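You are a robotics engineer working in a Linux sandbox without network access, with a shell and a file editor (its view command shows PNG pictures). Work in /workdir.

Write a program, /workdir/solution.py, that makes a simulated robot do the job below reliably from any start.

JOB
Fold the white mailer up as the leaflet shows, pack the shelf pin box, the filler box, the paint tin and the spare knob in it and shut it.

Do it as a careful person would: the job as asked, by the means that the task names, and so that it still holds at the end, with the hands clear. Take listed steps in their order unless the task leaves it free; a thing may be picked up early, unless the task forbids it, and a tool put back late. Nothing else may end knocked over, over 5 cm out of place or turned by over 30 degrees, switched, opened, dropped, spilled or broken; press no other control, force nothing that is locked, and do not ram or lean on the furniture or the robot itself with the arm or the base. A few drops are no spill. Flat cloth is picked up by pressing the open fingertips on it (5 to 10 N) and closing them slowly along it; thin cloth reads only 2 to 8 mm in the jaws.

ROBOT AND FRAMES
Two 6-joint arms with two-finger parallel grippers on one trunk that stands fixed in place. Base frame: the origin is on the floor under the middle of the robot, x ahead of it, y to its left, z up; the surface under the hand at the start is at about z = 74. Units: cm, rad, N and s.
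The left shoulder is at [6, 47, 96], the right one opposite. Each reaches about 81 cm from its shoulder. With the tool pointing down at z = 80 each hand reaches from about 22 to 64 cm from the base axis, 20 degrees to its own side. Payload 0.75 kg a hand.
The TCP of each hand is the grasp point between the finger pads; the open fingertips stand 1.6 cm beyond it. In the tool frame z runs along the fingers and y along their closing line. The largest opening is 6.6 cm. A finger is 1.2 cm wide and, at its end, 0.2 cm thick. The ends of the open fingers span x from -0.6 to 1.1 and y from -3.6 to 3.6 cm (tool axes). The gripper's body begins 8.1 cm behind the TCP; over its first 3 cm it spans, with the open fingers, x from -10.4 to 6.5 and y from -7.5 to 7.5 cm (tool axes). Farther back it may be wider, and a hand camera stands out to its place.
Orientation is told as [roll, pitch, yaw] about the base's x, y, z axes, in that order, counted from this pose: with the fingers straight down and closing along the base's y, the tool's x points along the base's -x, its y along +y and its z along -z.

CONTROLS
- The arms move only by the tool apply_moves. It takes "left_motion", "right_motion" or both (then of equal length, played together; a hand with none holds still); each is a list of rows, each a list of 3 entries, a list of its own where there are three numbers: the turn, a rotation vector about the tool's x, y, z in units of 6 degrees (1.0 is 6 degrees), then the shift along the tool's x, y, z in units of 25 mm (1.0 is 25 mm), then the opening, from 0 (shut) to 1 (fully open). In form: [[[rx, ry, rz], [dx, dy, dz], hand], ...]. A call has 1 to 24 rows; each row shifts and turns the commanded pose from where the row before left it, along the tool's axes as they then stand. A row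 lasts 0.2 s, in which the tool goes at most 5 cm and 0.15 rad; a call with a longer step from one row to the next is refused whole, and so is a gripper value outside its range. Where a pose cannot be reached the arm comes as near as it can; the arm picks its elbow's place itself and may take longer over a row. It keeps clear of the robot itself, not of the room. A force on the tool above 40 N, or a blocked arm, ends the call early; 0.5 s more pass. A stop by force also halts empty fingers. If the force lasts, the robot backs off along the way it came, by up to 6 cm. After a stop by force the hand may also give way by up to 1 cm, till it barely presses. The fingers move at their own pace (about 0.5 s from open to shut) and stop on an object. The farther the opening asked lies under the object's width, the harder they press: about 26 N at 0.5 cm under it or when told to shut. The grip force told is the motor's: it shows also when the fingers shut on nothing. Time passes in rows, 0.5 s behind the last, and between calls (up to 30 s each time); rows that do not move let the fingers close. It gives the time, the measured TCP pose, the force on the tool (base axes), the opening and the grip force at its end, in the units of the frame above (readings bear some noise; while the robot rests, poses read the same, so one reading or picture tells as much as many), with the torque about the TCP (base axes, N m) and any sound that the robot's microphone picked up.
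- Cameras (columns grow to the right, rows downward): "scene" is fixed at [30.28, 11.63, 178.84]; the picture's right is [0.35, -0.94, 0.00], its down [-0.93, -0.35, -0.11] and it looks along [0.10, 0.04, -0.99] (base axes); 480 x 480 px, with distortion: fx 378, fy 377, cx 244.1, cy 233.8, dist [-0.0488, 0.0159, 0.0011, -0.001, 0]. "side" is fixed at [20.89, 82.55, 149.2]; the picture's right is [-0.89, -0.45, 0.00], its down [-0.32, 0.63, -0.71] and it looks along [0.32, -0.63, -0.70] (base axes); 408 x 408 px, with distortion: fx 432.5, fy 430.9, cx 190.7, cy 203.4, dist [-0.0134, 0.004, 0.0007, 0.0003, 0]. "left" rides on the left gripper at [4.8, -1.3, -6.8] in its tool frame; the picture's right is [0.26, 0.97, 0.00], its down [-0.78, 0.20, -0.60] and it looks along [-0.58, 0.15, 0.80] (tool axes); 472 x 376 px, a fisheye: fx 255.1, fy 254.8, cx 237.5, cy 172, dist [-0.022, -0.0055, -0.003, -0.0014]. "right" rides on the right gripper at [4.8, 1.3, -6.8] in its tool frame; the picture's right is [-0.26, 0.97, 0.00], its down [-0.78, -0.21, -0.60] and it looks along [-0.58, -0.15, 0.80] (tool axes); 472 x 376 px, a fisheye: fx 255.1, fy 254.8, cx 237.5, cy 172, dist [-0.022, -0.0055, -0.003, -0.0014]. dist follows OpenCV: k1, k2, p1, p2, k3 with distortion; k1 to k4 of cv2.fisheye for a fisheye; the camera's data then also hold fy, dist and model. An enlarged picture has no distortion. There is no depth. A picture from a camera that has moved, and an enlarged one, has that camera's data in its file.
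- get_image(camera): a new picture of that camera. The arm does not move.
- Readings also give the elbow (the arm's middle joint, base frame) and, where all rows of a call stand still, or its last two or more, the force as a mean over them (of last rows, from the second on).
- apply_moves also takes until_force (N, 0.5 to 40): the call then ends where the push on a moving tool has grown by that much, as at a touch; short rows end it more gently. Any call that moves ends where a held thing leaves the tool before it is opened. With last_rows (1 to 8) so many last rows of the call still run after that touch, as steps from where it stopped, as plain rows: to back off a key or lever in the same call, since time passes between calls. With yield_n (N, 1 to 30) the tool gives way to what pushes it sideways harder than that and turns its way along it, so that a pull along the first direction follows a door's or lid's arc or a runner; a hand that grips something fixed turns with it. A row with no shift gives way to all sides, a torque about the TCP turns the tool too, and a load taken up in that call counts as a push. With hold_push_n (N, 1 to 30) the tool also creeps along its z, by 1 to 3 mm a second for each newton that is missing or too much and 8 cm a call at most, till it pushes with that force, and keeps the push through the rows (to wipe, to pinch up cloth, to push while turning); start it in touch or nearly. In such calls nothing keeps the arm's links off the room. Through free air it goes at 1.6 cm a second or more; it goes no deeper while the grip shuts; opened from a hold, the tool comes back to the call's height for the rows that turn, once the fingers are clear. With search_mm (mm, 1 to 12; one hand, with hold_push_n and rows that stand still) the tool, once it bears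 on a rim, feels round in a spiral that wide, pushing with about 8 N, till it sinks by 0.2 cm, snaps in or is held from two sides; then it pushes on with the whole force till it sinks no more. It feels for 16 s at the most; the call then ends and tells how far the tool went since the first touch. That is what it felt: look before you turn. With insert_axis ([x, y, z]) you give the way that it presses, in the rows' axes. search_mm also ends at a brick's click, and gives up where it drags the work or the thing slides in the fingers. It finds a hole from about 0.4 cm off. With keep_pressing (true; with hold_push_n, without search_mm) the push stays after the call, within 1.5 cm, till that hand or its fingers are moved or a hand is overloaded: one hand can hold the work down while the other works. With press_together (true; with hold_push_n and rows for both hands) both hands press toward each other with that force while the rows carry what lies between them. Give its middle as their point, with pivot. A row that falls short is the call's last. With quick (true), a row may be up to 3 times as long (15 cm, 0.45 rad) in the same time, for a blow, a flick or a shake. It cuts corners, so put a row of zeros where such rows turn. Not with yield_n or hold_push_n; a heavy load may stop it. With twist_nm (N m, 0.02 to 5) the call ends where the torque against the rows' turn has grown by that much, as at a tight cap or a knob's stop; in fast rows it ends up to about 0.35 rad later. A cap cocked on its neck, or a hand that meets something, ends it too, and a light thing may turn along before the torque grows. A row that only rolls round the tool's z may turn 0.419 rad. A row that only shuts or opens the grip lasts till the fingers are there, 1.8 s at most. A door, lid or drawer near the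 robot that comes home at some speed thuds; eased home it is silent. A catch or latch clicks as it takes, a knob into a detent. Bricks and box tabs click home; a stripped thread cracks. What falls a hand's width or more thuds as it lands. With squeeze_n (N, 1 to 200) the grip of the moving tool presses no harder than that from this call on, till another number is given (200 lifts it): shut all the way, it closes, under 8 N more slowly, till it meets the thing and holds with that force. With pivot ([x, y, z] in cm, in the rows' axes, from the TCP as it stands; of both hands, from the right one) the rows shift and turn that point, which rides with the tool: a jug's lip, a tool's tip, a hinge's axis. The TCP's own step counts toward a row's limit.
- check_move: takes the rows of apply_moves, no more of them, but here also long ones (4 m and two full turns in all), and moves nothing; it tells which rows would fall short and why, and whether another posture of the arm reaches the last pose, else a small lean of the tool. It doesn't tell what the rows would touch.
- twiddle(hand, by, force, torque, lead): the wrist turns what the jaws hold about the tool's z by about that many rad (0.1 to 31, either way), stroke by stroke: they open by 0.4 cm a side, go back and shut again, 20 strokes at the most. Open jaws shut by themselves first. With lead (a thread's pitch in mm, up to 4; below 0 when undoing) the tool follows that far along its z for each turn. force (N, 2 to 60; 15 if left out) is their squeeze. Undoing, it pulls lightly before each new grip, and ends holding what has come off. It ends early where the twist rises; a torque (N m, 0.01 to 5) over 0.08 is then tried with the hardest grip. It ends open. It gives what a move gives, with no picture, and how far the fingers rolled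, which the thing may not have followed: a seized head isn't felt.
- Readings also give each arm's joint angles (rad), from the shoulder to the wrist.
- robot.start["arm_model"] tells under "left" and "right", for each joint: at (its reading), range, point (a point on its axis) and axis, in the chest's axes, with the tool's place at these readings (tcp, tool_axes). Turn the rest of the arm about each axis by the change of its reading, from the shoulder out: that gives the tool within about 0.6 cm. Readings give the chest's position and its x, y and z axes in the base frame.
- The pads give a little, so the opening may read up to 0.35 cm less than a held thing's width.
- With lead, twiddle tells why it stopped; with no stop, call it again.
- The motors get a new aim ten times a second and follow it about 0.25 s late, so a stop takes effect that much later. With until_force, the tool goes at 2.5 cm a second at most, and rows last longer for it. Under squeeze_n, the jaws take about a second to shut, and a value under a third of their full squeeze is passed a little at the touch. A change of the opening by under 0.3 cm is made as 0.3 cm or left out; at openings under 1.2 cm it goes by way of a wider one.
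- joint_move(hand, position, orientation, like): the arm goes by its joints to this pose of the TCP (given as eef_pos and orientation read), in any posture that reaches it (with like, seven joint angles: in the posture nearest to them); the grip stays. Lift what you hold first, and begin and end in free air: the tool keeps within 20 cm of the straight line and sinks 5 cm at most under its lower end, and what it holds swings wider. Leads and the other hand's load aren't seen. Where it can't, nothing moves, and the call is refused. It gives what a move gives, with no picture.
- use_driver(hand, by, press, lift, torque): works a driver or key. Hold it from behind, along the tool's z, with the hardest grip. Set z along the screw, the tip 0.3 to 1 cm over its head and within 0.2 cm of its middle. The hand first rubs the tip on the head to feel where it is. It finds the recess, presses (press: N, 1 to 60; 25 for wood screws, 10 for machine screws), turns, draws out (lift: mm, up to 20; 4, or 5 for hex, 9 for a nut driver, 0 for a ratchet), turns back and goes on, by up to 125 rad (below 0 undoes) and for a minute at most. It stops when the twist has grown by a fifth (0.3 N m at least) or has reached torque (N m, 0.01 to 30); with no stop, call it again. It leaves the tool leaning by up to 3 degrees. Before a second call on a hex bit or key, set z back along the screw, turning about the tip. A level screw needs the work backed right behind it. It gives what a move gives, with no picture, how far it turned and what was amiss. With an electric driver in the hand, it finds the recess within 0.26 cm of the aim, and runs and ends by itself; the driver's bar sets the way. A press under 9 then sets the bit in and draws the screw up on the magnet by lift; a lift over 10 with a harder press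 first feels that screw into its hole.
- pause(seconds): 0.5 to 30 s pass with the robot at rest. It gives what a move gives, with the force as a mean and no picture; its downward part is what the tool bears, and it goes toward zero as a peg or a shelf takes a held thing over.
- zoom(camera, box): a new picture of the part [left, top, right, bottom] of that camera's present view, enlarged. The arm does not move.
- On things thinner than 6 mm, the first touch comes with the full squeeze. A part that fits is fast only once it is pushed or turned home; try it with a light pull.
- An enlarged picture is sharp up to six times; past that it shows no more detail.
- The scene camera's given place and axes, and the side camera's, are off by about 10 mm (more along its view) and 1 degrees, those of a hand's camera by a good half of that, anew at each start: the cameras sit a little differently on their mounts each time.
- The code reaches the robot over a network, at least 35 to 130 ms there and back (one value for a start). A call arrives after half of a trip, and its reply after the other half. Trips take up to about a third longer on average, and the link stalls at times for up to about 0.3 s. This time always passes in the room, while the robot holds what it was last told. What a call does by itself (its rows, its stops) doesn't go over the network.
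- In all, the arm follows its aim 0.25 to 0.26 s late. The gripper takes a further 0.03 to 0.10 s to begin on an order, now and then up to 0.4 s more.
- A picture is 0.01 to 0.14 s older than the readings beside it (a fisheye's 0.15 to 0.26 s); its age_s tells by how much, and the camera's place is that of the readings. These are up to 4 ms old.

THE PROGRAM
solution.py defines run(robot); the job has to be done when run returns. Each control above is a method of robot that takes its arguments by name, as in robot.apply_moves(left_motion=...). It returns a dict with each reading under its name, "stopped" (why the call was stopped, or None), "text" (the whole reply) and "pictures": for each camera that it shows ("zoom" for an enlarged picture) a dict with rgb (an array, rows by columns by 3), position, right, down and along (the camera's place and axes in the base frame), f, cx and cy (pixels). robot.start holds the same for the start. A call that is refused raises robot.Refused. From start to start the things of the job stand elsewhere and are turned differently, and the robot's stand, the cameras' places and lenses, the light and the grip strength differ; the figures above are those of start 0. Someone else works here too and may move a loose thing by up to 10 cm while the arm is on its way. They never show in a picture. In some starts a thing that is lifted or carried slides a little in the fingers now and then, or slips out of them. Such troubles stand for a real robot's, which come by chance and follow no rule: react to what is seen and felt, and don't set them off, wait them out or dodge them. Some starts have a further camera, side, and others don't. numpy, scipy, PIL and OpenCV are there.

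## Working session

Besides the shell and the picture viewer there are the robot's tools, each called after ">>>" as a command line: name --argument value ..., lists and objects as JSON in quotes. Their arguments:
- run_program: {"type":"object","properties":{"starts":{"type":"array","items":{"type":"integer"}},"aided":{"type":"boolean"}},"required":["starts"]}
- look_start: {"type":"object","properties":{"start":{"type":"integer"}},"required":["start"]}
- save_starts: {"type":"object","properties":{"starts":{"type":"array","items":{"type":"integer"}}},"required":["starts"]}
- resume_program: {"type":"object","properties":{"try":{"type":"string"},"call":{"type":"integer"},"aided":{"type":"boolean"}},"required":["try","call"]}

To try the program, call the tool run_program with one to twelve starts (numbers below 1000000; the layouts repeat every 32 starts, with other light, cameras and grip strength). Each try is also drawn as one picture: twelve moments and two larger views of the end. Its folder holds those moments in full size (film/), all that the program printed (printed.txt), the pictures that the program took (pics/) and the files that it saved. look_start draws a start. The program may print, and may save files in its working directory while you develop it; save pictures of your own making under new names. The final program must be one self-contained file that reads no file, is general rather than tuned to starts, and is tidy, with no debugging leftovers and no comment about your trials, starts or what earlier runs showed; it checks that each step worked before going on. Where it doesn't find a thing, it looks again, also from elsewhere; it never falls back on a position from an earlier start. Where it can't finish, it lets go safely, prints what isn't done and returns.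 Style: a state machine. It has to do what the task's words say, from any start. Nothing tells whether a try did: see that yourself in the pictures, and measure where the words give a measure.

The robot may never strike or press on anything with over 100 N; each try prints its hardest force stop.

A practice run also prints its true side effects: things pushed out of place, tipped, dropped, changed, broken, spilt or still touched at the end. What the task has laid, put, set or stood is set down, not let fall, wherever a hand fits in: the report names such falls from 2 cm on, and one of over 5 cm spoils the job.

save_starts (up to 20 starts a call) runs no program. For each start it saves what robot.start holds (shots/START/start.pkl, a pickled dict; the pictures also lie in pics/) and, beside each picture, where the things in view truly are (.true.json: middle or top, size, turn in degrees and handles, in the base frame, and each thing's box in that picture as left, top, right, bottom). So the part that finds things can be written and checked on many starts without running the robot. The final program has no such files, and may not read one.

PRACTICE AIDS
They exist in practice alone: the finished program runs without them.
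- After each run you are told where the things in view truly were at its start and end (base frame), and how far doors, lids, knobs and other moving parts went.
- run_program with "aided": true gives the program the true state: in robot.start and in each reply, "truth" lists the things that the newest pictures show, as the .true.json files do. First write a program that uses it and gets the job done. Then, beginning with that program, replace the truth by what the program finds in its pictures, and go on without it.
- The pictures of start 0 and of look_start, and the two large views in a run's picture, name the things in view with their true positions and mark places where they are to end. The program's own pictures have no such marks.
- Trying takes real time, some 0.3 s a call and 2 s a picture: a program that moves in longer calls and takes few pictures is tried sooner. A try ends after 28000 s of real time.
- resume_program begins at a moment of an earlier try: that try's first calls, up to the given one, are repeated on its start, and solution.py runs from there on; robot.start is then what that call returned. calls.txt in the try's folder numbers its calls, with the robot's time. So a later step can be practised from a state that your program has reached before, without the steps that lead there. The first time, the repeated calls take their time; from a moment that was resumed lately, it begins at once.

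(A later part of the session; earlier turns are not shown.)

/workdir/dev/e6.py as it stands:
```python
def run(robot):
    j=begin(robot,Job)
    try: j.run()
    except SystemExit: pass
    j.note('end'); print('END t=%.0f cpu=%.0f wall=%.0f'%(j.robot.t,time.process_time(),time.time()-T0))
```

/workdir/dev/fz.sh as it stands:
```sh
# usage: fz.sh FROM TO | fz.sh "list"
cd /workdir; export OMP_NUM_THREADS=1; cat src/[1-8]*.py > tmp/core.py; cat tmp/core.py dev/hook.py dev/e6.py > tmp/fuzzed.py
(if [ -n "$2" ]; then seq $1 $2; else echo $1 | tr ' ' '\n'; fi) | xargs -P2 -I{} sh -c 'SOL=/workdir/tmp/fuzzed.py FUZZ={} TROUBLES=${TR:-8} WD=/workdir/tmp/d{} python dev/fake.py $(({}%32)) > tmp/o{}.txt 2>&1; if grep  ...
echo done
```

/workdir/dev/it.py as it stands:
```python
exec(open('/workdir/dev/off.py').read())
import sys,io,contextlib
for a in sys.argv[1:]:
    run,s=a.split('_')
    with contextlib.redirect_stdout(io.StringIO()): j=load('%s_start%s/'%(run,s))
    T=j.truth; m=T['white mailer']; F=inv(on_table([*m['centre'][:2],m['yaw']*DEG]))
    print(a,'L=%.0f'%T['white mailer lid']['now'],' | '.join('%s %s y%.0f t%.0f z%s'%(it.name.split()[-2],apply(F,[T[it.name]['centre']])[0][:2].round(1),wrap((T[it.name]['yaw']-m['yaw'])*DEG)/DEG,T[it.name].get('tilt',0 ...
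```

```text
truly, at the start (base frame, cm): white mailer middle [32.9, 23.6, 74.1], turned -66.0 degrees; shelf pin box middle [37.4, -7.9, 75.4], turned -76.0 degrees; white mailer inside top [33.3, 23.8, 74.3], turned -66.0 degrees; filler box middle [37.9, -15.6, 75.3], turned 7.0 degrees; paint tin middle [27.9, -9.5, 75.5], turned -80.0 degrees; spare knob middle [28.8, -17.0, 75.5], turned -80.0 degrees; shallow blue tray middle [33.3, -12.4, 74.7], turned -80.0 degrees; white mailer right inner wall middle [40.4, 7.0, 74.1], turned to 0.0 degrees (shut 90.0, open 0.0); white mailer front wall middle [25.4, 20.2, 74.1], turned to 0.0 degrees (shut 90.0, open 0.0); white mailer right front ear middle [29.9, 10.4, 74.1], turned to -0.0 degrees (shut 90.0, open 0.0); white mailer right wall top middle [39.1, 9.9, 74.1], turned to 0.0 degrees (shut 90.0, open 0.0); white mailer right outer wall middle [37.7, 12.9, 74.1], turned to -0.0 degrees (shut 90.0, open 0.0); white mailer back wall middle [40.5, 27.0, 74.1], turned to -0.0 degrees (shut 90.0, open 0.0); white mailer right back ear middle [44.8, 17.1, 74.1], turned to 0.0 degrees (shut 90.0, open 0.0); white mailer left front ear middle [21.0, 30.2, 74.1], turned to -0.0 degrees (shut 90.0, open 0.0); white mailer left outer wall middle [28.1, 34.3, 74.1], turned to -0.0 degrees (shut 90.0, open 0.0)
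truly, at the end (base frame, cm): white mailer middle [45.1, 14.5, 74.1], turned 139.0 degrees; shelf pin box middle [41.9, 16.0, 75.3], turned -134.0 degrees; white mailer inside top [44.8, 14.2, 74.3], turned 139.0 degrees; filler box middle [47.8, 11.0, 75.2], turned -134.0 degrees; paint tin middle [43.7, 11.6, 75.4], turned -91.0 degrees; spare knob middle [47.1, 15.7, 75.4], turned -22.0 degrees; white mailer right wall top middle [38.6, 20.1, 79.9], turned to 94.1 degrees (shut 90.0, open 0.0); white mailer right front ear middle [40.7, 22.4, 76.9], turned to 89.5 degrees (shut 90.0, open 0.0); white mailer right outer wall middle [38.4, 20.3, 77.1], turned to 89.5 degrees (shut 90.0, open 0.0); white mailer right lid wing middle [39.3, 19.4, 77.6], turned to 93.0 degrees (shut 90.0, open 0.0); white mailer right inner wall middle [38.9, 19.8, 77.1], turned to 85.2 degrees (shut 90.0, open 0.0); white mailer right back ear middle [36.7, 17.8, 76.9], turned to 89.5 degrees (shut 90.0, open 0.0); white mailer front wall middle [48.7, 18.6, 77.0], turned to 89.1 degrees (shut 90.0, open 0.0); white mailer tuck flap middle [48.5, 18.4, 76.9], turned to 88.3 degrees (shut 90.0, open 0.0); shallow blue tray middle [33.3, -12.7, 74.7], turned -80.0 degrees; white mailer lid middle [45.1, 14.5, 79.7], turned to 91.2 degrees (shut 90.0, open 0.0)
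truly, parts that move: white mailer right inner wall turns from 90 (shut) to 0 (open) degrees: 0 at the start, 0 to 109.6 on the way, 85.2 at the end; white mailer front wall turns from 90 (shut) to 0 (open) degrees: 0 at the start, -0.8 to 138.1 on the way, 89.1 at the end; white mailer right front ear turns from 90 (shut) to 0 (open) degrees: -0 at the start, -4.4 to 156.4 on the way, 89.5 at the end; white mailer right wall top turns from 90 (shut) to 0 (open) degrees: 0 at the start, -0.1 to 98.9 on the way, 94.1 at the end; white mailer right outer wall turns from 90 (shut) to 0 (open) degrees: -0 at the start, -0 to 90.5 on the way, 89.5 at the end; white mailer back wall turns from 90 (shut) to 0 (open) degrees: -0 at the start, -0.2 to 137.3 on the way, 91.3 at the end; white mailer right back ear turns from 90 (shut) to 0 (open) degrees: 0 at the start, -1.4 to 157.6 on the way, 89.5 at the end; white mailer left front ear turns from 90 (shut) to 0 (open) degrees: -0 at the start, -6 to 154.7 on the way, 89.5 at the end

start 48: the program ran to its end; ended at 1235 s after 728 calls; force stops 1, the hardest at 46 N; side effects: none; picture: runs/067_start48/film.png
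truly, at the start (base frame, cm): white mailer middle [39.1, 18.8, 74.1], turned -100.0 degrees; shelf pin box middle [37.2, -7.9, 75.4], turned -5.0 degrees; white mailer inside top [39.5, 18.8, 74.3], turned -100.0 degrees; filler box middle [44.7, -9.9, 75.3], turned 78.0 degrees; paint tin middle [35.8, -17.4, 75.5], turned -9.0 degrees; spare knob middle [43.1, -19.0, 75.5], turned -9.0 degrees; shallow blue tray middle [40.2, -13.2, 74.7], turned -9.0 degrees; white mailer right inner wall middle [36.1, 0.9, 74.1], turned to 0.0 degrees (shut 90.0, open 0.0); white mailer right wall top middle [36.6, 4.0, 74.1], turned to 0.0 degrees (shut 90.0, open 0.0); white mailer right outer wall middle [37.2, 7.2, 74.1], turned to -0.0 degrees (shut 90.0, open 0.0); white mailer right back ear middle [45.4, 6.8, 74.1], turned to 0.0 degrees (shut 90.0, open 0.0); white mailer right front ear middle [29.3, 9.5, 74.1], turned to -0.0 degrees (shut 90.0, open 0.0); white mailer right lid wing middle [53.8, 6.4, 74.1], turned to 0.0 degrees (shut 90.0, open 0.0); white mailer front wall middle [30.9, 20.2, 74.1], turned to 0.0 degrees (shut 90.0, open 0.0); white mailer left front ear middle [32.8, 30.9, 74.1], turned to -0.0 degrees (shut 90.0, open 0.0); white mailer back wall middle [47.3, 17.4, 74.1], turned to -0.0 degrees (shut 90.0, open 0.0)
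truly, at the end (base frame, cm): white mailer middle [44.5, 15.1, 74.1], turned 140.0 degrees; shelf pin box middle [41.1, 17.1, 75.3], turned -130.0 degrees; white mailer inside top [44.2, 14.8, 74.3], turned 140.0 degrees; filler box middle [47.2, 12.1, 75.2], turned 49.0 degrees; paint tin middle [43.7, 12.6, 75.4], turned -146.0 degrees; spare knob middle [45.4, 15.5, 75.4], turned 143.0 degrees; white mailer right wall top middle [38.0, 20.6, 79.9], turned to 93.9 degrees (shut 90.0, open 0.0); white mailer right front ear middle [40.0, 22.9, 76.9], turned to 89.5 degrees (shut 90.0, open 0.0); white mailer right outer wall middle [37.7, 20.8, 77.1], turned to 89.5 degrees (shut 90.0, open 0.0); white mailer right lid wing middle [38.7, 19.9, 77.6], turned to 93.8 degrees (shut 90.0, open 0.0); white mailer right inner wall middle [38.3, 20.4, 77.1], turned to 85.4 degrees (shut 90.0, open 0.0); shallow blue tray middle [40.0, -15.1, 74.7], turned -10.0 degrees; white mailer right back ear middle [36.1, 18.3, 76.9], turned to 89.5 degrees (shut 90.0, open 0.0); white mailer front wall middle [48.0, 19.2, 77.0], turned to 89.1 degrees (shut 90.0, open 0.0); white mailer tuck flap middle [47.8, 19.0, 76.9], turned to 88.3 degrees (shut 90.0, open 0.0); white mailer lid middle [44.4, 15.1, 79.7], turned to 91.2 degrees (shut 90.0, open 0.0)
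truly, parts that move: white mailer right inner wall turns from 90 (shut) to 0 (open) degrees: 0 at the start, -0.2 to 100 on the way, 85.4 at the end; white mailer right wall top turns from 90 (shut) to 0 (open) degrees: 0 at the start, -0.3 to 99.1 on the way, 93.9 at the end; white mailer right outer wall turns from 90 (shut) to 0 (open) degrees: -0 at the start, -0 to 90.5 on the way, 89.5 at the end; white mailer right back ear turns from 90 (shut) to 0 (open) degrees: 0 at the start, -1.4 to 158.4 on the way, 89.5 at the end; white mailer right front ear turns from 90 (shut) to 0 (open) degrees: -0 at the start, -10.1 to 151.8 on the way, 89.5 at the end; white mailer right lid wing turns from 90 (shut) to 0 (open) degrees: 0 at the start, -0.8 to 160.7 on the way, 93.8 at the end; white mailer front wall turns from 90 (shut) to 0 (open) degrees: 0 at the start, 0 to 139.9 on the way, 89.1 at the end; white mailer left front ear turns from 90 (shut) to 0 (open) degrees: -0 at the start, -10.1 to 155.2 on the way, 89.5 at the end

start 49: the program ran to its end; ended at 1221 s after 722 calls; force stops 0; side effects: none; picture: runs/067_start49/film.png
truly, at the start (base frame, cm): white mailer middle [39.3, 21.0, 74.1], turned 21.0 degrees; shelf pin box middle [41.7, -19.8, 75.4], turned -107.0 degrees; white mailer inside top [39.1, 21.4, 74.3], turned 21.0 degrees; filler box middle [38.2, -26.7, 75.3], turned -24.0 degrees; paint tin middle [32.7, -16.3, 75.5], turned -111.0 degrees; spare knob middle [29.7, -23.2, 75.5], turned -111.0 degrees; shallow blue tray middle [35.9, -21.5, 74.7], turned -111.0 degrees; white mailer left front ear middle [32.0, 9.5, 74.1], turned to -0.0 degrees (shut 90.0, open 0.0); white mailer left wall top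 middle [25.3, 15.7, 74.1], turned to -0.0 degrees (shut 90.0, open 0.0); white mailer left inner wall middle [22.3, 14.5, 74.1], turned to -0.0 degrees (shut 90.0, open 0.0); white mailer left outer wall middle [28.3, 16.8, 74.1], turned to -0.0 degrees (shut 90.0, open 0.0); white mailer front wall middle [42.2, 13.3, 74.1], turned to 0.0 degrees (shut 90.0, open 0.0); white mailer left back ear middle [26.2, 24.8, 74.1], turned to 0.0 degrees (shut 90.0, open 0.0); white mailer back wall middle [36.3, 28.8, 74.1], turned to -0.0 degrees (shut 90.0, open 0.0); white mailer left lid wing middle [24.2, 32.9, 74.1], turned to 0.0 degrees (shut 90.0, open 0.0); white mailer right front ear middle [52.3, 17.2, 74.1], turned to -0.0 degrees (shut 90.0, open 0.0)
truly, at the end (base frame, cm): white mailer middle [48.6, 13.0, 74.1], turned -49.0 degrees; shelf pin box middle [50.5, 10.7, 75.3], turned 41.0 degrees; white mailer inside top [48.9, 13.2, 74.3], turned -49.0 degrees; filler box middle [46.0, 16.9, 75.2], turned -142.0 degrees; paint tin middle [50.1, 15.6, 75.4], turned 63.0 degrees; spare knob middle [47.1, 12.7, 75.4], turned 76.0 degrees; shallow blue tray middle [35.9, -21.5, 74.7], turned -111.0 degrees; white mailer left wall top middle [43.0, 19.4, 79.9], turned to 94.2 degrees (shut 90.0, open 0.0); white mailer left back ear middle [45.2, 21.3, 76.9], turned to 89.5 degrees (shut 90.0, open 0.0); white mailer left outer wall middle [42.8, 19.7, 77.1], turned to 89.5 degrees (shut 90.0, open 0.0); white mailer left lid wing middle [43.7, 18.7, 77.6], turned to 94.9 degrees (shut 90.0, open 0.0); white mailer left inner wall middle [43.2, 19.1, 77.1], turned to 85.0 degrees (shut 90.0, open 0.0); white mailer left front ear middle [40.7, 17.4, 76.9],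 turned to 89.5 degrees (shut 90.0, open 0.0); white mailer lid middle [48.6, 13.0, 79.7], turned to 91.3 degrees (shut 90.0, open 0.0); white mailer back wall middle [52.6, 16.5, 77.1], turned to 91.3 degrees (shut 90.0, open 0.0)
truly, parts that move: white mailer left front ear turns from 90 (shut) to 0 (open) degrees: -0 at the start, -7.7 to 158.3 on the way, 89.5 at the end; white mailer left wall top turns from 90 (shut) to 0 (open) degrees: -0 at the start, -0.1 to 99.5 on the way, 94.2 at the end; white mailer left inner wall turns from 90 (shut) to 0 (open) degrees: -0 at the start, -0 to 108.6 on the way, 85 at the end; white mailer left outer wall turns from 90 (shut) to 0 (open) degrees: -0 at the start, -0 to 90.5 on the way, 89.5 at the end; white mailer front wall turns from 90 (shut) to 0 (open) degrees: 0 at the start, 0 to 139.2 on the way, 89.2 at the end; white mailer left back ear turns from 90 (shut) to 0 (open) degrees: 0 at the start, -1.4 to 150.2 on the way, 89.5 at the end; white mailer back wall turns from 90 (shut) to 0 (open) degrees: -0 at the start, -0.4 to 137.9 on the way, 91.3 at the end; white mailer left lid wing turns from 90 (shut) to 0 (open) degrees: 0 at the start, -0.1 to 162.4 on the way, 94.9 at the end

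start 50: the program ran to its end; ended at 1193 s after 698 calls; force stops 0; side effects: none; picture: runs/067_start50/film.png
truly, at the start (base frame, cm): white mailer middle [42.7, 36.2, 74.1], turned -117.0 degrees; shelf pin box middle [41.2, 2.0, 75.4], turned 15.0 degrees; white mailer inside top [43.1, 36.0, 74.3], turned -117.0 degrees; filler box middle [48.9, 2.7, 75.3], turned 98.0 degrees; paint tin middle [43.0, -7.4, 75.5], turned 11.0 degrees; spare knob middle [50.5, -6.4, 75.5], turned 11.0 degrees; shallow blue tray middle [45.8, -2.0, 74.7], turned 11.0 degrees; white mailer right wall top middle [35.8, 22.9, 74.1], turned to 0.0 degrees (shut 90.0, open 0.0); white mailer right outer wall middle [37.3, 25.7, 74.1], turned to -0.0 degrees (shut 90.0, open 0.0); white mailer right inner wall middle [34.3, 20.0, 74.1], turned to 0.0 degrees (shut 90.0, open 0.0); white mailer right front ear middle [30.5, 30.3, 74.1], turned to -0.0 degrees (shut 90.0, open 0.0); white mailer right back ear middle [45.0, 22.8, 74.1], turned to 0.0 degrees (shut 90.0, open 0.0); white mailer front wall middle [35.4, 40.0, 74.1], turned to 0.0 degrees (shut 90.0, open 0.0); white mailer back wall middle [50.1, 32.3, 74.1], turned to -0.0 degrees (shut 90.0, open 0.0); white mailer right lid wing middle [52.8, 19.8, 74.1], turned to 0.0 degrees (shut 90.0, open 0.0); white mailer lid middle [57.3, 28.6, 74.1], turned to -0.0 degrees (shut 90.0, open 0.0)
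truly, at the end (base frame, cm): white mailer middle [40.5, 21.9, 74.1], turned 150.0 degrees; shelf pin box middle [37.4, 23.7, 75.3], turned -117.0 degrees; white mailer inside top [40.3, 21.6, 74.3], turned 150.0 degrees; filler box middle [44.3, 19.3, 75.2], turned 58.0 degrees; paint tin middle [39.8, 19.0, 75.4], turned -29.0 degrees; spare knob middle [41.7, 21.8, 75.4], turned 132.0 degrees; white mailer right wall top middle [33.1, 26.2, 79.9], turned to 94.0 degrees (shut 90.0, open 0.0); white mailer right front ear middle [34.7, 28.8, 76.9], turned to 89.5 degrees (shut 90.0, open 0.0); white mailer right lid wing middle [33.9, 25.6, 77.6], turned to 92.9 degrees (shut 90.0, open 0.0); white mailer right outer wall middle [32.9, 26.3, 77.1], turned to 89.5 degrees (shut 90.0, open 0.0); white mailer front wall middle [43.2, 26.6, 77.0], turned to 89.1 degrees (shut 90.0, open 0.0); white mailer right inner wall middle [33.5, 26.0, 77.1], turned to 85.3 degrees (shut 90.0, open 0.0); white mailer tuck flap middle [43.1, 26.4, 76.9], turned to 88.4 degrees (shut 90.0, open 0.0); white mailer lid middle [40.5, 21.9, 79.7], turned to 91.2 degrees (shut 90.0, open 0.0); white mailer left wall top middle [47.9, 17.7, 79.9], turned to 93.1 degrees (shut 90.0, open 0.0); white mailer left front ear middle [49.4, 20.3, 76.9], turned to 89.5 degrees (shut 90.0, open 0.0)
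truly, parts that move: white mailer right wall top turns from 90 (shut) to 0 (open) degrees: 0 at the start, -0.1 to 99.3 on the way, 94 at the end; white mailer right outer wall turns from 90 (shut) to 0 (open) degrees: -0 at the start, -0.5 to 90.5 on the way, 89.5 at the end; white mailer right inner wall turns from 90 (shut) to 0 (open) degrees: 0 at the start, 0 to 103.3 on the way, 85.3 at the end; white mailer right front ear turns from 90 (shut) to 0 (open) degrees: -0 at the start, -10.6 to 159.4 on the way, 89.5 at the end; white mailer right back ear turns from 90 (shut) to 0 (open) degrees: 0 at the start, -5.2 to 155.7 on the way, 89.5 at the end; white mailer front wall turns from 90 (shut) to 0 (open) degrees: 0 at the start, -0.2 to 140.3 on the way, 89.1 at the end; white mailer back wall turns from 90 (shut) to 0 (open) degrees: -0 at the start, -0 to 138.2 on the way, 91.3 at the end; white mailer right lid wing turns from 90 (shut) to 0 (open) degrees: 0 at the start, -0.3 to 158.9 on the way, 92.9 at the end

start 53: the program ran to its end; ended at 1234 s after 718 calls; force stops 1, the hardest at 44 N; side effects: none; picture: runs/067_start53/film.png
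truly, at the start (base frame, cm): white mailer middle [44.6, 22.9, 74.1], turned -69.0 degrees; shelf pin box middle [42.1, -17.6, 75.4], turned 28.0 degrees; white mailer inside top [45.0, 23.0, 74.3], turned -69.0 degrees; filler box middle [49.4, -15.2, 75.3], turned 111.0 degrees; paint tin middle [46.0, -26.4, 75.5], turned 24.0 degrees; spare knob middle [53.0, -23.7, 75.5], turned 24.0 degrees; white mailer front wall middle [36.8, 20.0, 74.1], turned to 0.0 degrees (shut 90.0, open 0.0); white mailer right front ear middle [40.8, 9.8, 74.1], turned to -0.0 degrees (shut 90.0, open 0.0); shallow blue tray middle [47.4, -20.5, 74.7], turned 24.0 degrees; white mailer right outer wall middle [48.7, 11.9, 74.1], turned to -0.0 degrees (shut 90.0, open 0.0); white mailer left front ear middle [33.1, 30.2, 74.1], turned to -0.0 degrees (shut 90.0, open 0.0); white mailer right wall top middle [49.9, 8.8, 74.1], turned to 0.0 degrees (shut 90.0, open 0.0); white mailer right inner wall middle [51.0, 5.9, 74.1], turned to 0.0 degrees (shut 90.0, open 0.0); white mailer left outer wall middle [40.4, 33.9, 74.1], turned to -0.0 degrees (shut 90.0, open 0.0); white mailer right back ear middle [56.0, 15.6, 74.1], turned to 0.0 degrees (shut 90.0, open 0.0); white mailer back wall middle [52.4, 25.8, 74.1], turned to -0.0 degrees (shut 90.0, open 0.0)
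truly, at the end (base frame, cm): white mailer middle [44.1, 12.3, 74.1], turned 140.0 degrees; shelf pin box middle [40.3, 13.7, 75.3], turned 46.0 degrees; white mailer inside top [43.8, 12.0, 74.3], turned 140.0 degrees; filler box middle [47.1, 8.3, 75.2], turned 49.0 degrees; paint tin middle [42.4, 9.2, 75.4], turned -164.0 degrees; spare knob middle [44.4, 12.5, 75.4], turned -169.0 degrees; shallow blue tray middle [48.5, -20.9, 74.7], turned 25.0 degrees; white mailer right wall top middle [37.6, 17.8, 79.9], turned to 94.7 degrees (shut 90.0, open 0.0); white mailer right front ear middle [39.6, 20.1, 76.9], turned to 89.5 degrees (shut 90.0, open 0.0); white mailer right outer wall middle [37.4, 18.0, 77.1], turned to 89.5 degrees (shut 90.0, open 0.0); white mailer right lid wing middle [38.3, 17.1, 77.6], turned to 93.8 degrees (shut 90.0, open 0.0); white mailer right inner wall middle [37.9, 17.6, 77.0], turned to 84.5 degrees (shut 90.0, open 0.0); white mailer right back ear middle [35.7, 15.5, 76.9], turned to 89.5 degrees (shut 90.0, open 0.0); white mailer front wall middle [47.6, 16.4, 77.0], turned to 89.1 degrees (shut 90.0, open 0.0); white mailer tuck flap middle [47.4, 16.2, 76.9], turned to 88.3 degrees (shut 90.0, open 0.0); white mailer lid middle [44.1, 12.3, 79.7], turned to 91.2 degrees (shut 90.0, open 0.0)
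truly, parts that move: white mailer front wall turns from 90 (shut) to 0 (open) degrees: 0 at the start, 0 to 139.6 on the way, 89.1 at the end; white mailer right front ear turns from 90 (shut) to 0 (open) degrees: -0 at the start, -9.5 to 153.7 on the way, 89.5 at the end; white mailer right outer wall turns from 90 (shut) to 0 (open) degrees: -0 at the start, -0 to 90.5 on the way, 89.5 at the end; white mailer left front ear turns from 90 (shut) to 0 (open) degrees: -0 at the start, -8.2 to 154.3 on the way, 89.5 at the end; white mailer right wall top turns from 90 (shut) to 0 (open) degrees: 0 at the start, -0.1 to 99 on the way, 94.7 at the end; white mailer right inner wall turns from 90 (shut) to 0 (open) degrees: 0 at the start, 0 to 100.2 on the way, 84.5 at the end; white mailer left outer wall turns from 90 (shut) to 0 (open) degrees: -0 at the start, -0.4 to 90.7 on the way, 89.5 at the end; white mailer right back ear turns from 90 (shut) to 0 (open) degrees: 0 at the start, -1.4 to 159.3 on the way, 89.5 at the end

start 63: the program ran to its end; ended at 1510 s after 865 calls; force stops 0; side effects: none; picture: runs/067_start63/film.png
truly, at the start (base frame, cm): white mailer middle [44.1, 35.2, 74.1], turned -133.0 degrees; shelf pin box middle [40.2, -7.2, 75.4], turned 80.0 degrees; white mailer inside top [44.4, 35.0, 74.3], turned -133.0 degrees; filler box middle [42.8, 0.1, 75.3], turned 163.0 degrees; paint tin middle [49.5, -9.5, 75.5], turned 76.0 degrees; spare knob middle [51.7, -2.3, 75.5], turned 76.0 degrees; shallow blue tray middle [45.7, -4.7, 74.7], turned 76.0 degrees; white mailer right outer wall middle [36.1, 26.6, 74.1], turned to -0.0 degrees (shut 90.0, open 0.0); white mailer right wall top middle [33.9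, 24.3, 74.1], turned to 0.0 degrees (shut 90.0, open 0.0); white mailer right back ear middle [42.7, 21.7, 74.1], turned to 0.0 degrees (shut 90.0, open 0.0); white mailer right front ear middle [30.7, 32.8, 74.1], turned to -0.0 degrees (shut 90.0, open 0.0); white mailer back wall middle [50.2, 29.6, 74.1], turned to -0.0 degrees (shut 90.0, open 0.0); white mailer right inner wall middle [31.8, 21.9, 74.1], turned to 0.0 degrees (shut 90.0, open 0.0); white mailer front wall middle [38.1, 40.9, 74.1], turned to 0.0 degrees (shut 90.0, open 0.0); white mailer right lid wing middle [49.5, 16.8, 74.1], turned to 0.0 degrees (shut 90.0, open 0.0); white mailer lid middle [56.2, 24.0, 74.1], turned to -0.0 degrees (shut 90.0, open 0.0)
truly, at the end (base frame, cm): white mailer middle [41.7, 19.1, 74.1], turned 149.0 degrees; shelf pin box middle [37.8, 20.8, 75.3], turned 56.0 degrees; white mailer inside top [41.5, 18.7, 74.3], turned 149.0 degrees; filler box middle [45.1, 17.0, 75.2], turned 58.0 degrees; paint tin middle [40.9, 17.1, 75.4], turned -170.0 degrees; spare knob middle [43.0, 19.7, 75.4], turned -156.0 degrees; white mailer right wall top middle [34.4, 23.5, 79.9], turned to 94.1 degrees (shut 90.0, open 0.0); white mailer right front ear middle [36.0, 26.1, 76.9], turned to 89.5 degrees (shut 90.0, open 0.0); white mailer right lid wing middle [35.3, 22.9, 77.6], turned to 96.0 degrees (shut 90.0, open 0.0); white mailer right outer wall middle [34.2, 23.7, 77.1], turned to 89.5 degrees (shut 90.0, open 0.0); white mailer right inner wall middle [34.8, 23.3, 77.1], turned to 85.2 degrees (shut 90.0, open 0.0); white mailer front wall middle [44.5, 23.7, 77.0], turned to 89.1 degrees (shut 90.0, open 0.0); white mailer tuck flap middle [44.4, 23.5,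 76.9], turned to 88.3 degrees (shut 90.0, open 0.0); white mailer lid middle [41.7, 19.1, 79.7], turned to 91.2 degrees (shut 90.0, open 0.0); white mailer right back ear middle [32.9, 20.9, 76.9], turned to 89.5 degrees (shut 90.0, open 0.0); white mailer left wall top middle [49.0, 14.7, 79.9], turned to 94.0 degrees (shut 90.0, open 0.0)
truly, parts that move: white mailer right outer wall turns from 90 (shut) to 0 (open) degrees: -0 at the start, -0 to 90.4 on the way, 89.5 at the end; white mailer right wall top turns from 90 (shut) to 0 (open) degrees: 0 at the start, -0.4 to 98.6 on the way, 94.1 at the end; white mailer right back ear turns from 90 (shut) to 0 (open) degrees: 0 at the start, -6.9 to 154.1 on the way, 89.5 at the end; white mailer right front ear turns from 90 (shut) to 0 (open) degrees: -0 at the start, -12.8 to 155 on the way, 89.5 at the end; white mailer back wall turns from 90 (shut) to 0 (open) degrees: -0 at the start, -0.2 to 138.7 on the way, 91.3 at the end; white mailer right inner wall turns from 90 (shut) to 0 (open) degrees: 0 at the start, -0.1 to 108.7 on the way, 85.2 at the end; white mailer front wall turns from 90 (shut) to 0 (open) degrees: 0 at the start, 0 to 141.3 on the way, 89.1 at the end; white mailer right lid wing turns from 90 (shut) to 0 (open) degrees: 0 at the start, -0.6 to 164 on the way, 96 at the end
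```

```bash
cd /workdir && cat tmp/fz1.txt; ps aux | grep -c "fz.sh"; python dev/sum.py 067 2>&1 | tail -40
```

```text
179 drags 8 1 standing the front and back walls up: the mailer offers no grip 1 at bring < choose < stand_walls < step Trouble 1 END t=624 cpu=20 wall=27
252 drags 10 1 closing the sides: no free way for the right hand 1 at travel < hold < roll < close_sides < step Trouble 1 folding the lid's wings: no free way for the left hand 1 at travel < reach < reach_ < pinch < bend < fold_wings < step Trouble 1 END t=647 cpu=26 wall=36
2
36: |walls@13 p1:beL10 p1:beL24 p1:feL14 p1:feL27 dF34 dF82 B33 B80 |ears@165 dbeL91 feL87 dbeR92 feR91 |sides@249 oR23 oL24 rollhC drollhC |things@384 tu tu tu tu tu tu |wings@498 wL34 wL94 dwR34 wR90 |tuck@586 dx!586 dT62x |lid@628 The mailer is f END t=1140
42: |walls@13 p1:feL16 p1:feL28 dF35 F83 p1:beL18 p1:beL29 dB34 B80 |ears@165 dbeR88 feR90 dbeL90 feL93 |sides@254 oL23 oR24 drollhC drollhC |things@395 tu tu tu t!455 tu d tu tu tu t!561 tu tu |wings@619 wR34 dwR91 dwL32 wL92 |tuck@730 dT60 |lid@770 The mailer is f END t=1379
43: |walls@13 p1:feL3 p2:feL7 p2:feL18 p2:feL30 F35 dF82 p2:beR16 p2:beR23 dB32 B79 |ears@218 dbeL93 feL92 dbeR91 feR94 |sides@305 oR24 oL23 rollhC drollhC |things@433 tu tu tu tu tu tu tu tu |wings@590 wL32 wL94 dwR34 wR90 |tuck@686 dT61 |lid@716 The mailer is f END t=1248
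44: |walls@13 p2:feL10 p2:feL22 F33 dF82 p1:beR17 p2:beR28 dB33 B80 |ears@175 dbeL91 feL91 dbeR90 feR90 |sides@262 oR24 oL23 rollhC!294 drollhC |things@391 tu tu tu tu tu |wings@495 wL35 wL96 dwR34 wR91 |tuck@585 dT60 |lid@615 The mailer is f END t=1138
45: |walls@13 p1:beL12 p1:beL25 p1:feL14 p1:feL26 dF35 F83 dB34 B80 |ears@161 dbeL89 feL91 dbeR90 feR92 |sides@249 oR24 oL23 drollhC drollhC |things@388 tu tu tu tu tu tu |wings@507 wL34 wL96 dwR33 wR91 |tuck@607 dT60 |lid@636 The mailer is f END t=1156
46: |walls@13 p1:beL17 p1:beL28 p1:feL10 p1:feL23 dF33 F82 dB34 B80 |ears@159 dbeL87 feL90 dbeR90 feR90 |sides@244 oR25 oL23 drollhC drollhC |things@392 tu tu tu tu tu tu |wings@511 wL34 wL94 dwR33 wR93 |tuck@614 dT60 |lid@645 The mailer is f END t=1151
47: |walls@13 p1:beL17 p1:beL29 dp2:feR4 p2:feR4 p2:feR19 p2:feR30 dF36 F82 dB33 B79 |ears@226 dbeL89 feL9 feL26 feL90 dbeR92 dfeR6!318 feR92 |sides@355 oR24 oL25 rollhC drollhC |things@489 tu tu tu tu tu tu |wings@609 wL33 wL92 dwR33 wR93 |tuck@703 dx!703 T60 |lid@740 The mailer is f END t=1341
48: |walls@13 p1:feL15 p2:feL27 F37 dF82 p1:beL14 p2:beL26 B34 B80 |ears@159 dbeL85 feL91 dbeR93 feR88 |sides@241 oR24 oL24 drollhC drollh!331 rollhC |things@431 tu tux tu tu tu tu tu |wings@571 wL35 wL96 dwR33 wR94 |tuck@665 dx!665 T57 |lid@703 The mailer is f END t=1235
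49: |walls@13 p2:beR16 p2:beR28 p2:feL16 p2:feL24 dF36 F82 dB33 B80 |ears@186 dbeR88 feR90 dbeL88 feL93 |sides@279 oL23 oR25 drollhC drollhC |things@422 tu tu tu d tu tu t!528 tu |wings@572 wR34 wR93 dwL33 wL95 |tuck@663 dT60 |lid@696 The mailer is f END t=1220
50: |walls@13 p1:feL6 p2:feL21 F33 dF82 p1:beR16 p2:beR25 dB33 B80 |ears@173 dbeL92 feL88 dbeR91 feR93 |sides@263 oR22 oL25 drollhC drollhC |things@408 tu tu tu d tu tu |wings@521 dwL33 wL93 dwR33 wR93 |tuck@632 dT61 |lid@671 The mailer is f END t=1193
53: |walls@13 p1:feL12 p1:feL25 dF35 dF82 p1:beL18 p2:beL29 B34 B80 |ears@176 dbeL89 feL90 dbeR93 feR90 |sides@262 oR25 oL22 rollhC drollh!337 rollhC |things@440 !444 tu tu tu tu tu |wings@559 wL35 wL90 dwR33 wR94 |tuck@649 dx!649 dT61 |lid@690 The mailer is f END t=1234
63: |walls@13 p2:feL9 p2:feL22 F35 dF83 p2:beR16 p2:beR26 dB34 B80 |ears@183 dbeL87 feL91 dbeR90 feR0 feR91 |sides@283 oR25 oL24 drollhC drollhC |things@421 tu n n*7 n n n n*11 n n*5 n n*4 tun tu t!611 tu tu tu tu |wings@711 wL34 wL92 dwR33 wR96 |tuck@805 dT61 |lid@836 The mailer is f END t=1509
```

```bash
cd /workdir && for s in 36 42 43 44 45 46 47 48 49 50 53 63; do echo "== $s"; grep -E "^END|Trouble|   at |Giving" runs/067_start$s/log.txt | cut -c1-220; done; wc -l src/*
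```

```text
== 36
Trouble while folding the tuck flap: the mailer is not where it was expected
   at look < reach < reach_ < pinch < drag < drag_ < bring Unseen
END t=1140 cpu=63 wall=1540
== 42
Trouble while packing the things: stopped in row 7 (left hand): the held thing left the tool; the commanded pose is now the measured one
   at play < follow < cross < travel < pack < pack_things < step Trouble
Trouble while packing the things: stopped in row 1 (left hand): the held thing left the tool; the commanded pose is now the measured one
   at play < follow < cross < travel < pack < pack_things < step Trouble
END t=1379 cpu=72 wall=1754
== 43
END t=1248 cpu=66 wall=1656
== 44
Trouble while closing the sides: stopped in row 2 (left hand): the force on the tool passed its limit at 40 N (the readings are from after the stop); the commanded pose is now the measured one
   at play < follow < jaws < let_go < click < roll < close_sides Trouble
END t=1138 cpu=62 wall=1514
== 45
END t=1156 cpu=60 wall=1526
== 46
END t=1151 cpu=63 wall=1574
== 47
Trouble while turning the ears in: no free way for the left hand
   at travel < reach < reach_ < sweep < turn_ears < step Trouble
Trouble while folding the tuck flap: the mailer is not where it was expected
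   at look < drag < drag_ < bring < choose < fold_tuck < step Unseen
END t=1341 cpu=77 wall=1742
== 48
Trouble while closing the sides: stopped in row 4 (left hand): the force on the tool passed its limit at 46 N (the readings are from after the stop); the commanded pose is now the measured one
   at play < follow < trace < trace < roll < close_sides < step Trouble
Trouble while folding the tuck flap: the mailer is not where it was expected
   at look < drag < drag_ < bring < choose < fold_tuck < step Unseen
END t=1235 cpu=84 wall=1661
== 49
Trouble while packing the things: stopped in row 5 (right hand): the held thing left the tool; the commanded pose is now the measured one
   at play < follow < cross < travel < pack < pack_things < step Trouble
END t=1220 cpu=72 wall=1601
== 50
END t=1193 cpu=66 wall=1586
== 53
Trouble while closing the sides: stopped in row 3 (left hand): the force on the tool passed its limit at 44 N (the readings are from after the stop); the commanded pose is now the measured one
   at play < follow < trace < trace < click < roll < close_sides Trouble
Trouble while packing the things: the paint tin is not between the fingers
   at take < pack < pack_things < step Trouble
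Trouble while folding the tuck flap: the mailer is not where it was expected
   at look < reach < reach_ < pinch < drag < drag_ < bring Unseen
END t=1234 cpu=79 wall=1656
== 63
Trouble while packing the things: stopped in row 17 (left hand): the held thing left the tool; the commanded pose is now the measured one
   at play < follow < cross < travel < pack < pack_things < step Trouble
END t=1509 cpu=90 wall=1867
   221 src/10_kin.py
   142 src/20_model.py
   308 src/30_vision.py
   314 src/40_arm.py
   108 src/45_room.py
   126 src/50_plan.py
   454 src/60_hands.py
   247 src/70_fold.py
   335 src/75_pack.py
    76 src/78_lid.py
   198 src/80_job.py
  2529 total
```

```bash
cd /workdir && ps aux | grep -E "fz|dry" | head -5; ls runs/067_start43 | head -30; OMP_NUM_THREADS=1 python dev/it.py 067_43 2>&1 | tail -40
```

```text
agent     4596  0.0  0.1   5408  4208 ?        SN   22:23   0:00 sh dev/fz.sh 169 380
agent     5975  0.0  0.0   4320  2652 ?        S    22:58   0:00 grep -E fz|dry
calls.txt
film
film.png
items.pkl
log.txt
looks.pkl
m.png
m1.png
m2.png
m3.png
pics
printed.txt
solution.py
states.pkl
067_43 L=91 paint [-0.7  2.9] y54 t0 z[0.3 2.5] | spare [ 0.5 -1.4] y3 t0 z[0.3 2.5] | filler [-4.   0.9] y88 t0 z[0.3 2.1] | pin [3.7 0.9] y-89 t16 z[0.3 3.2]
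```

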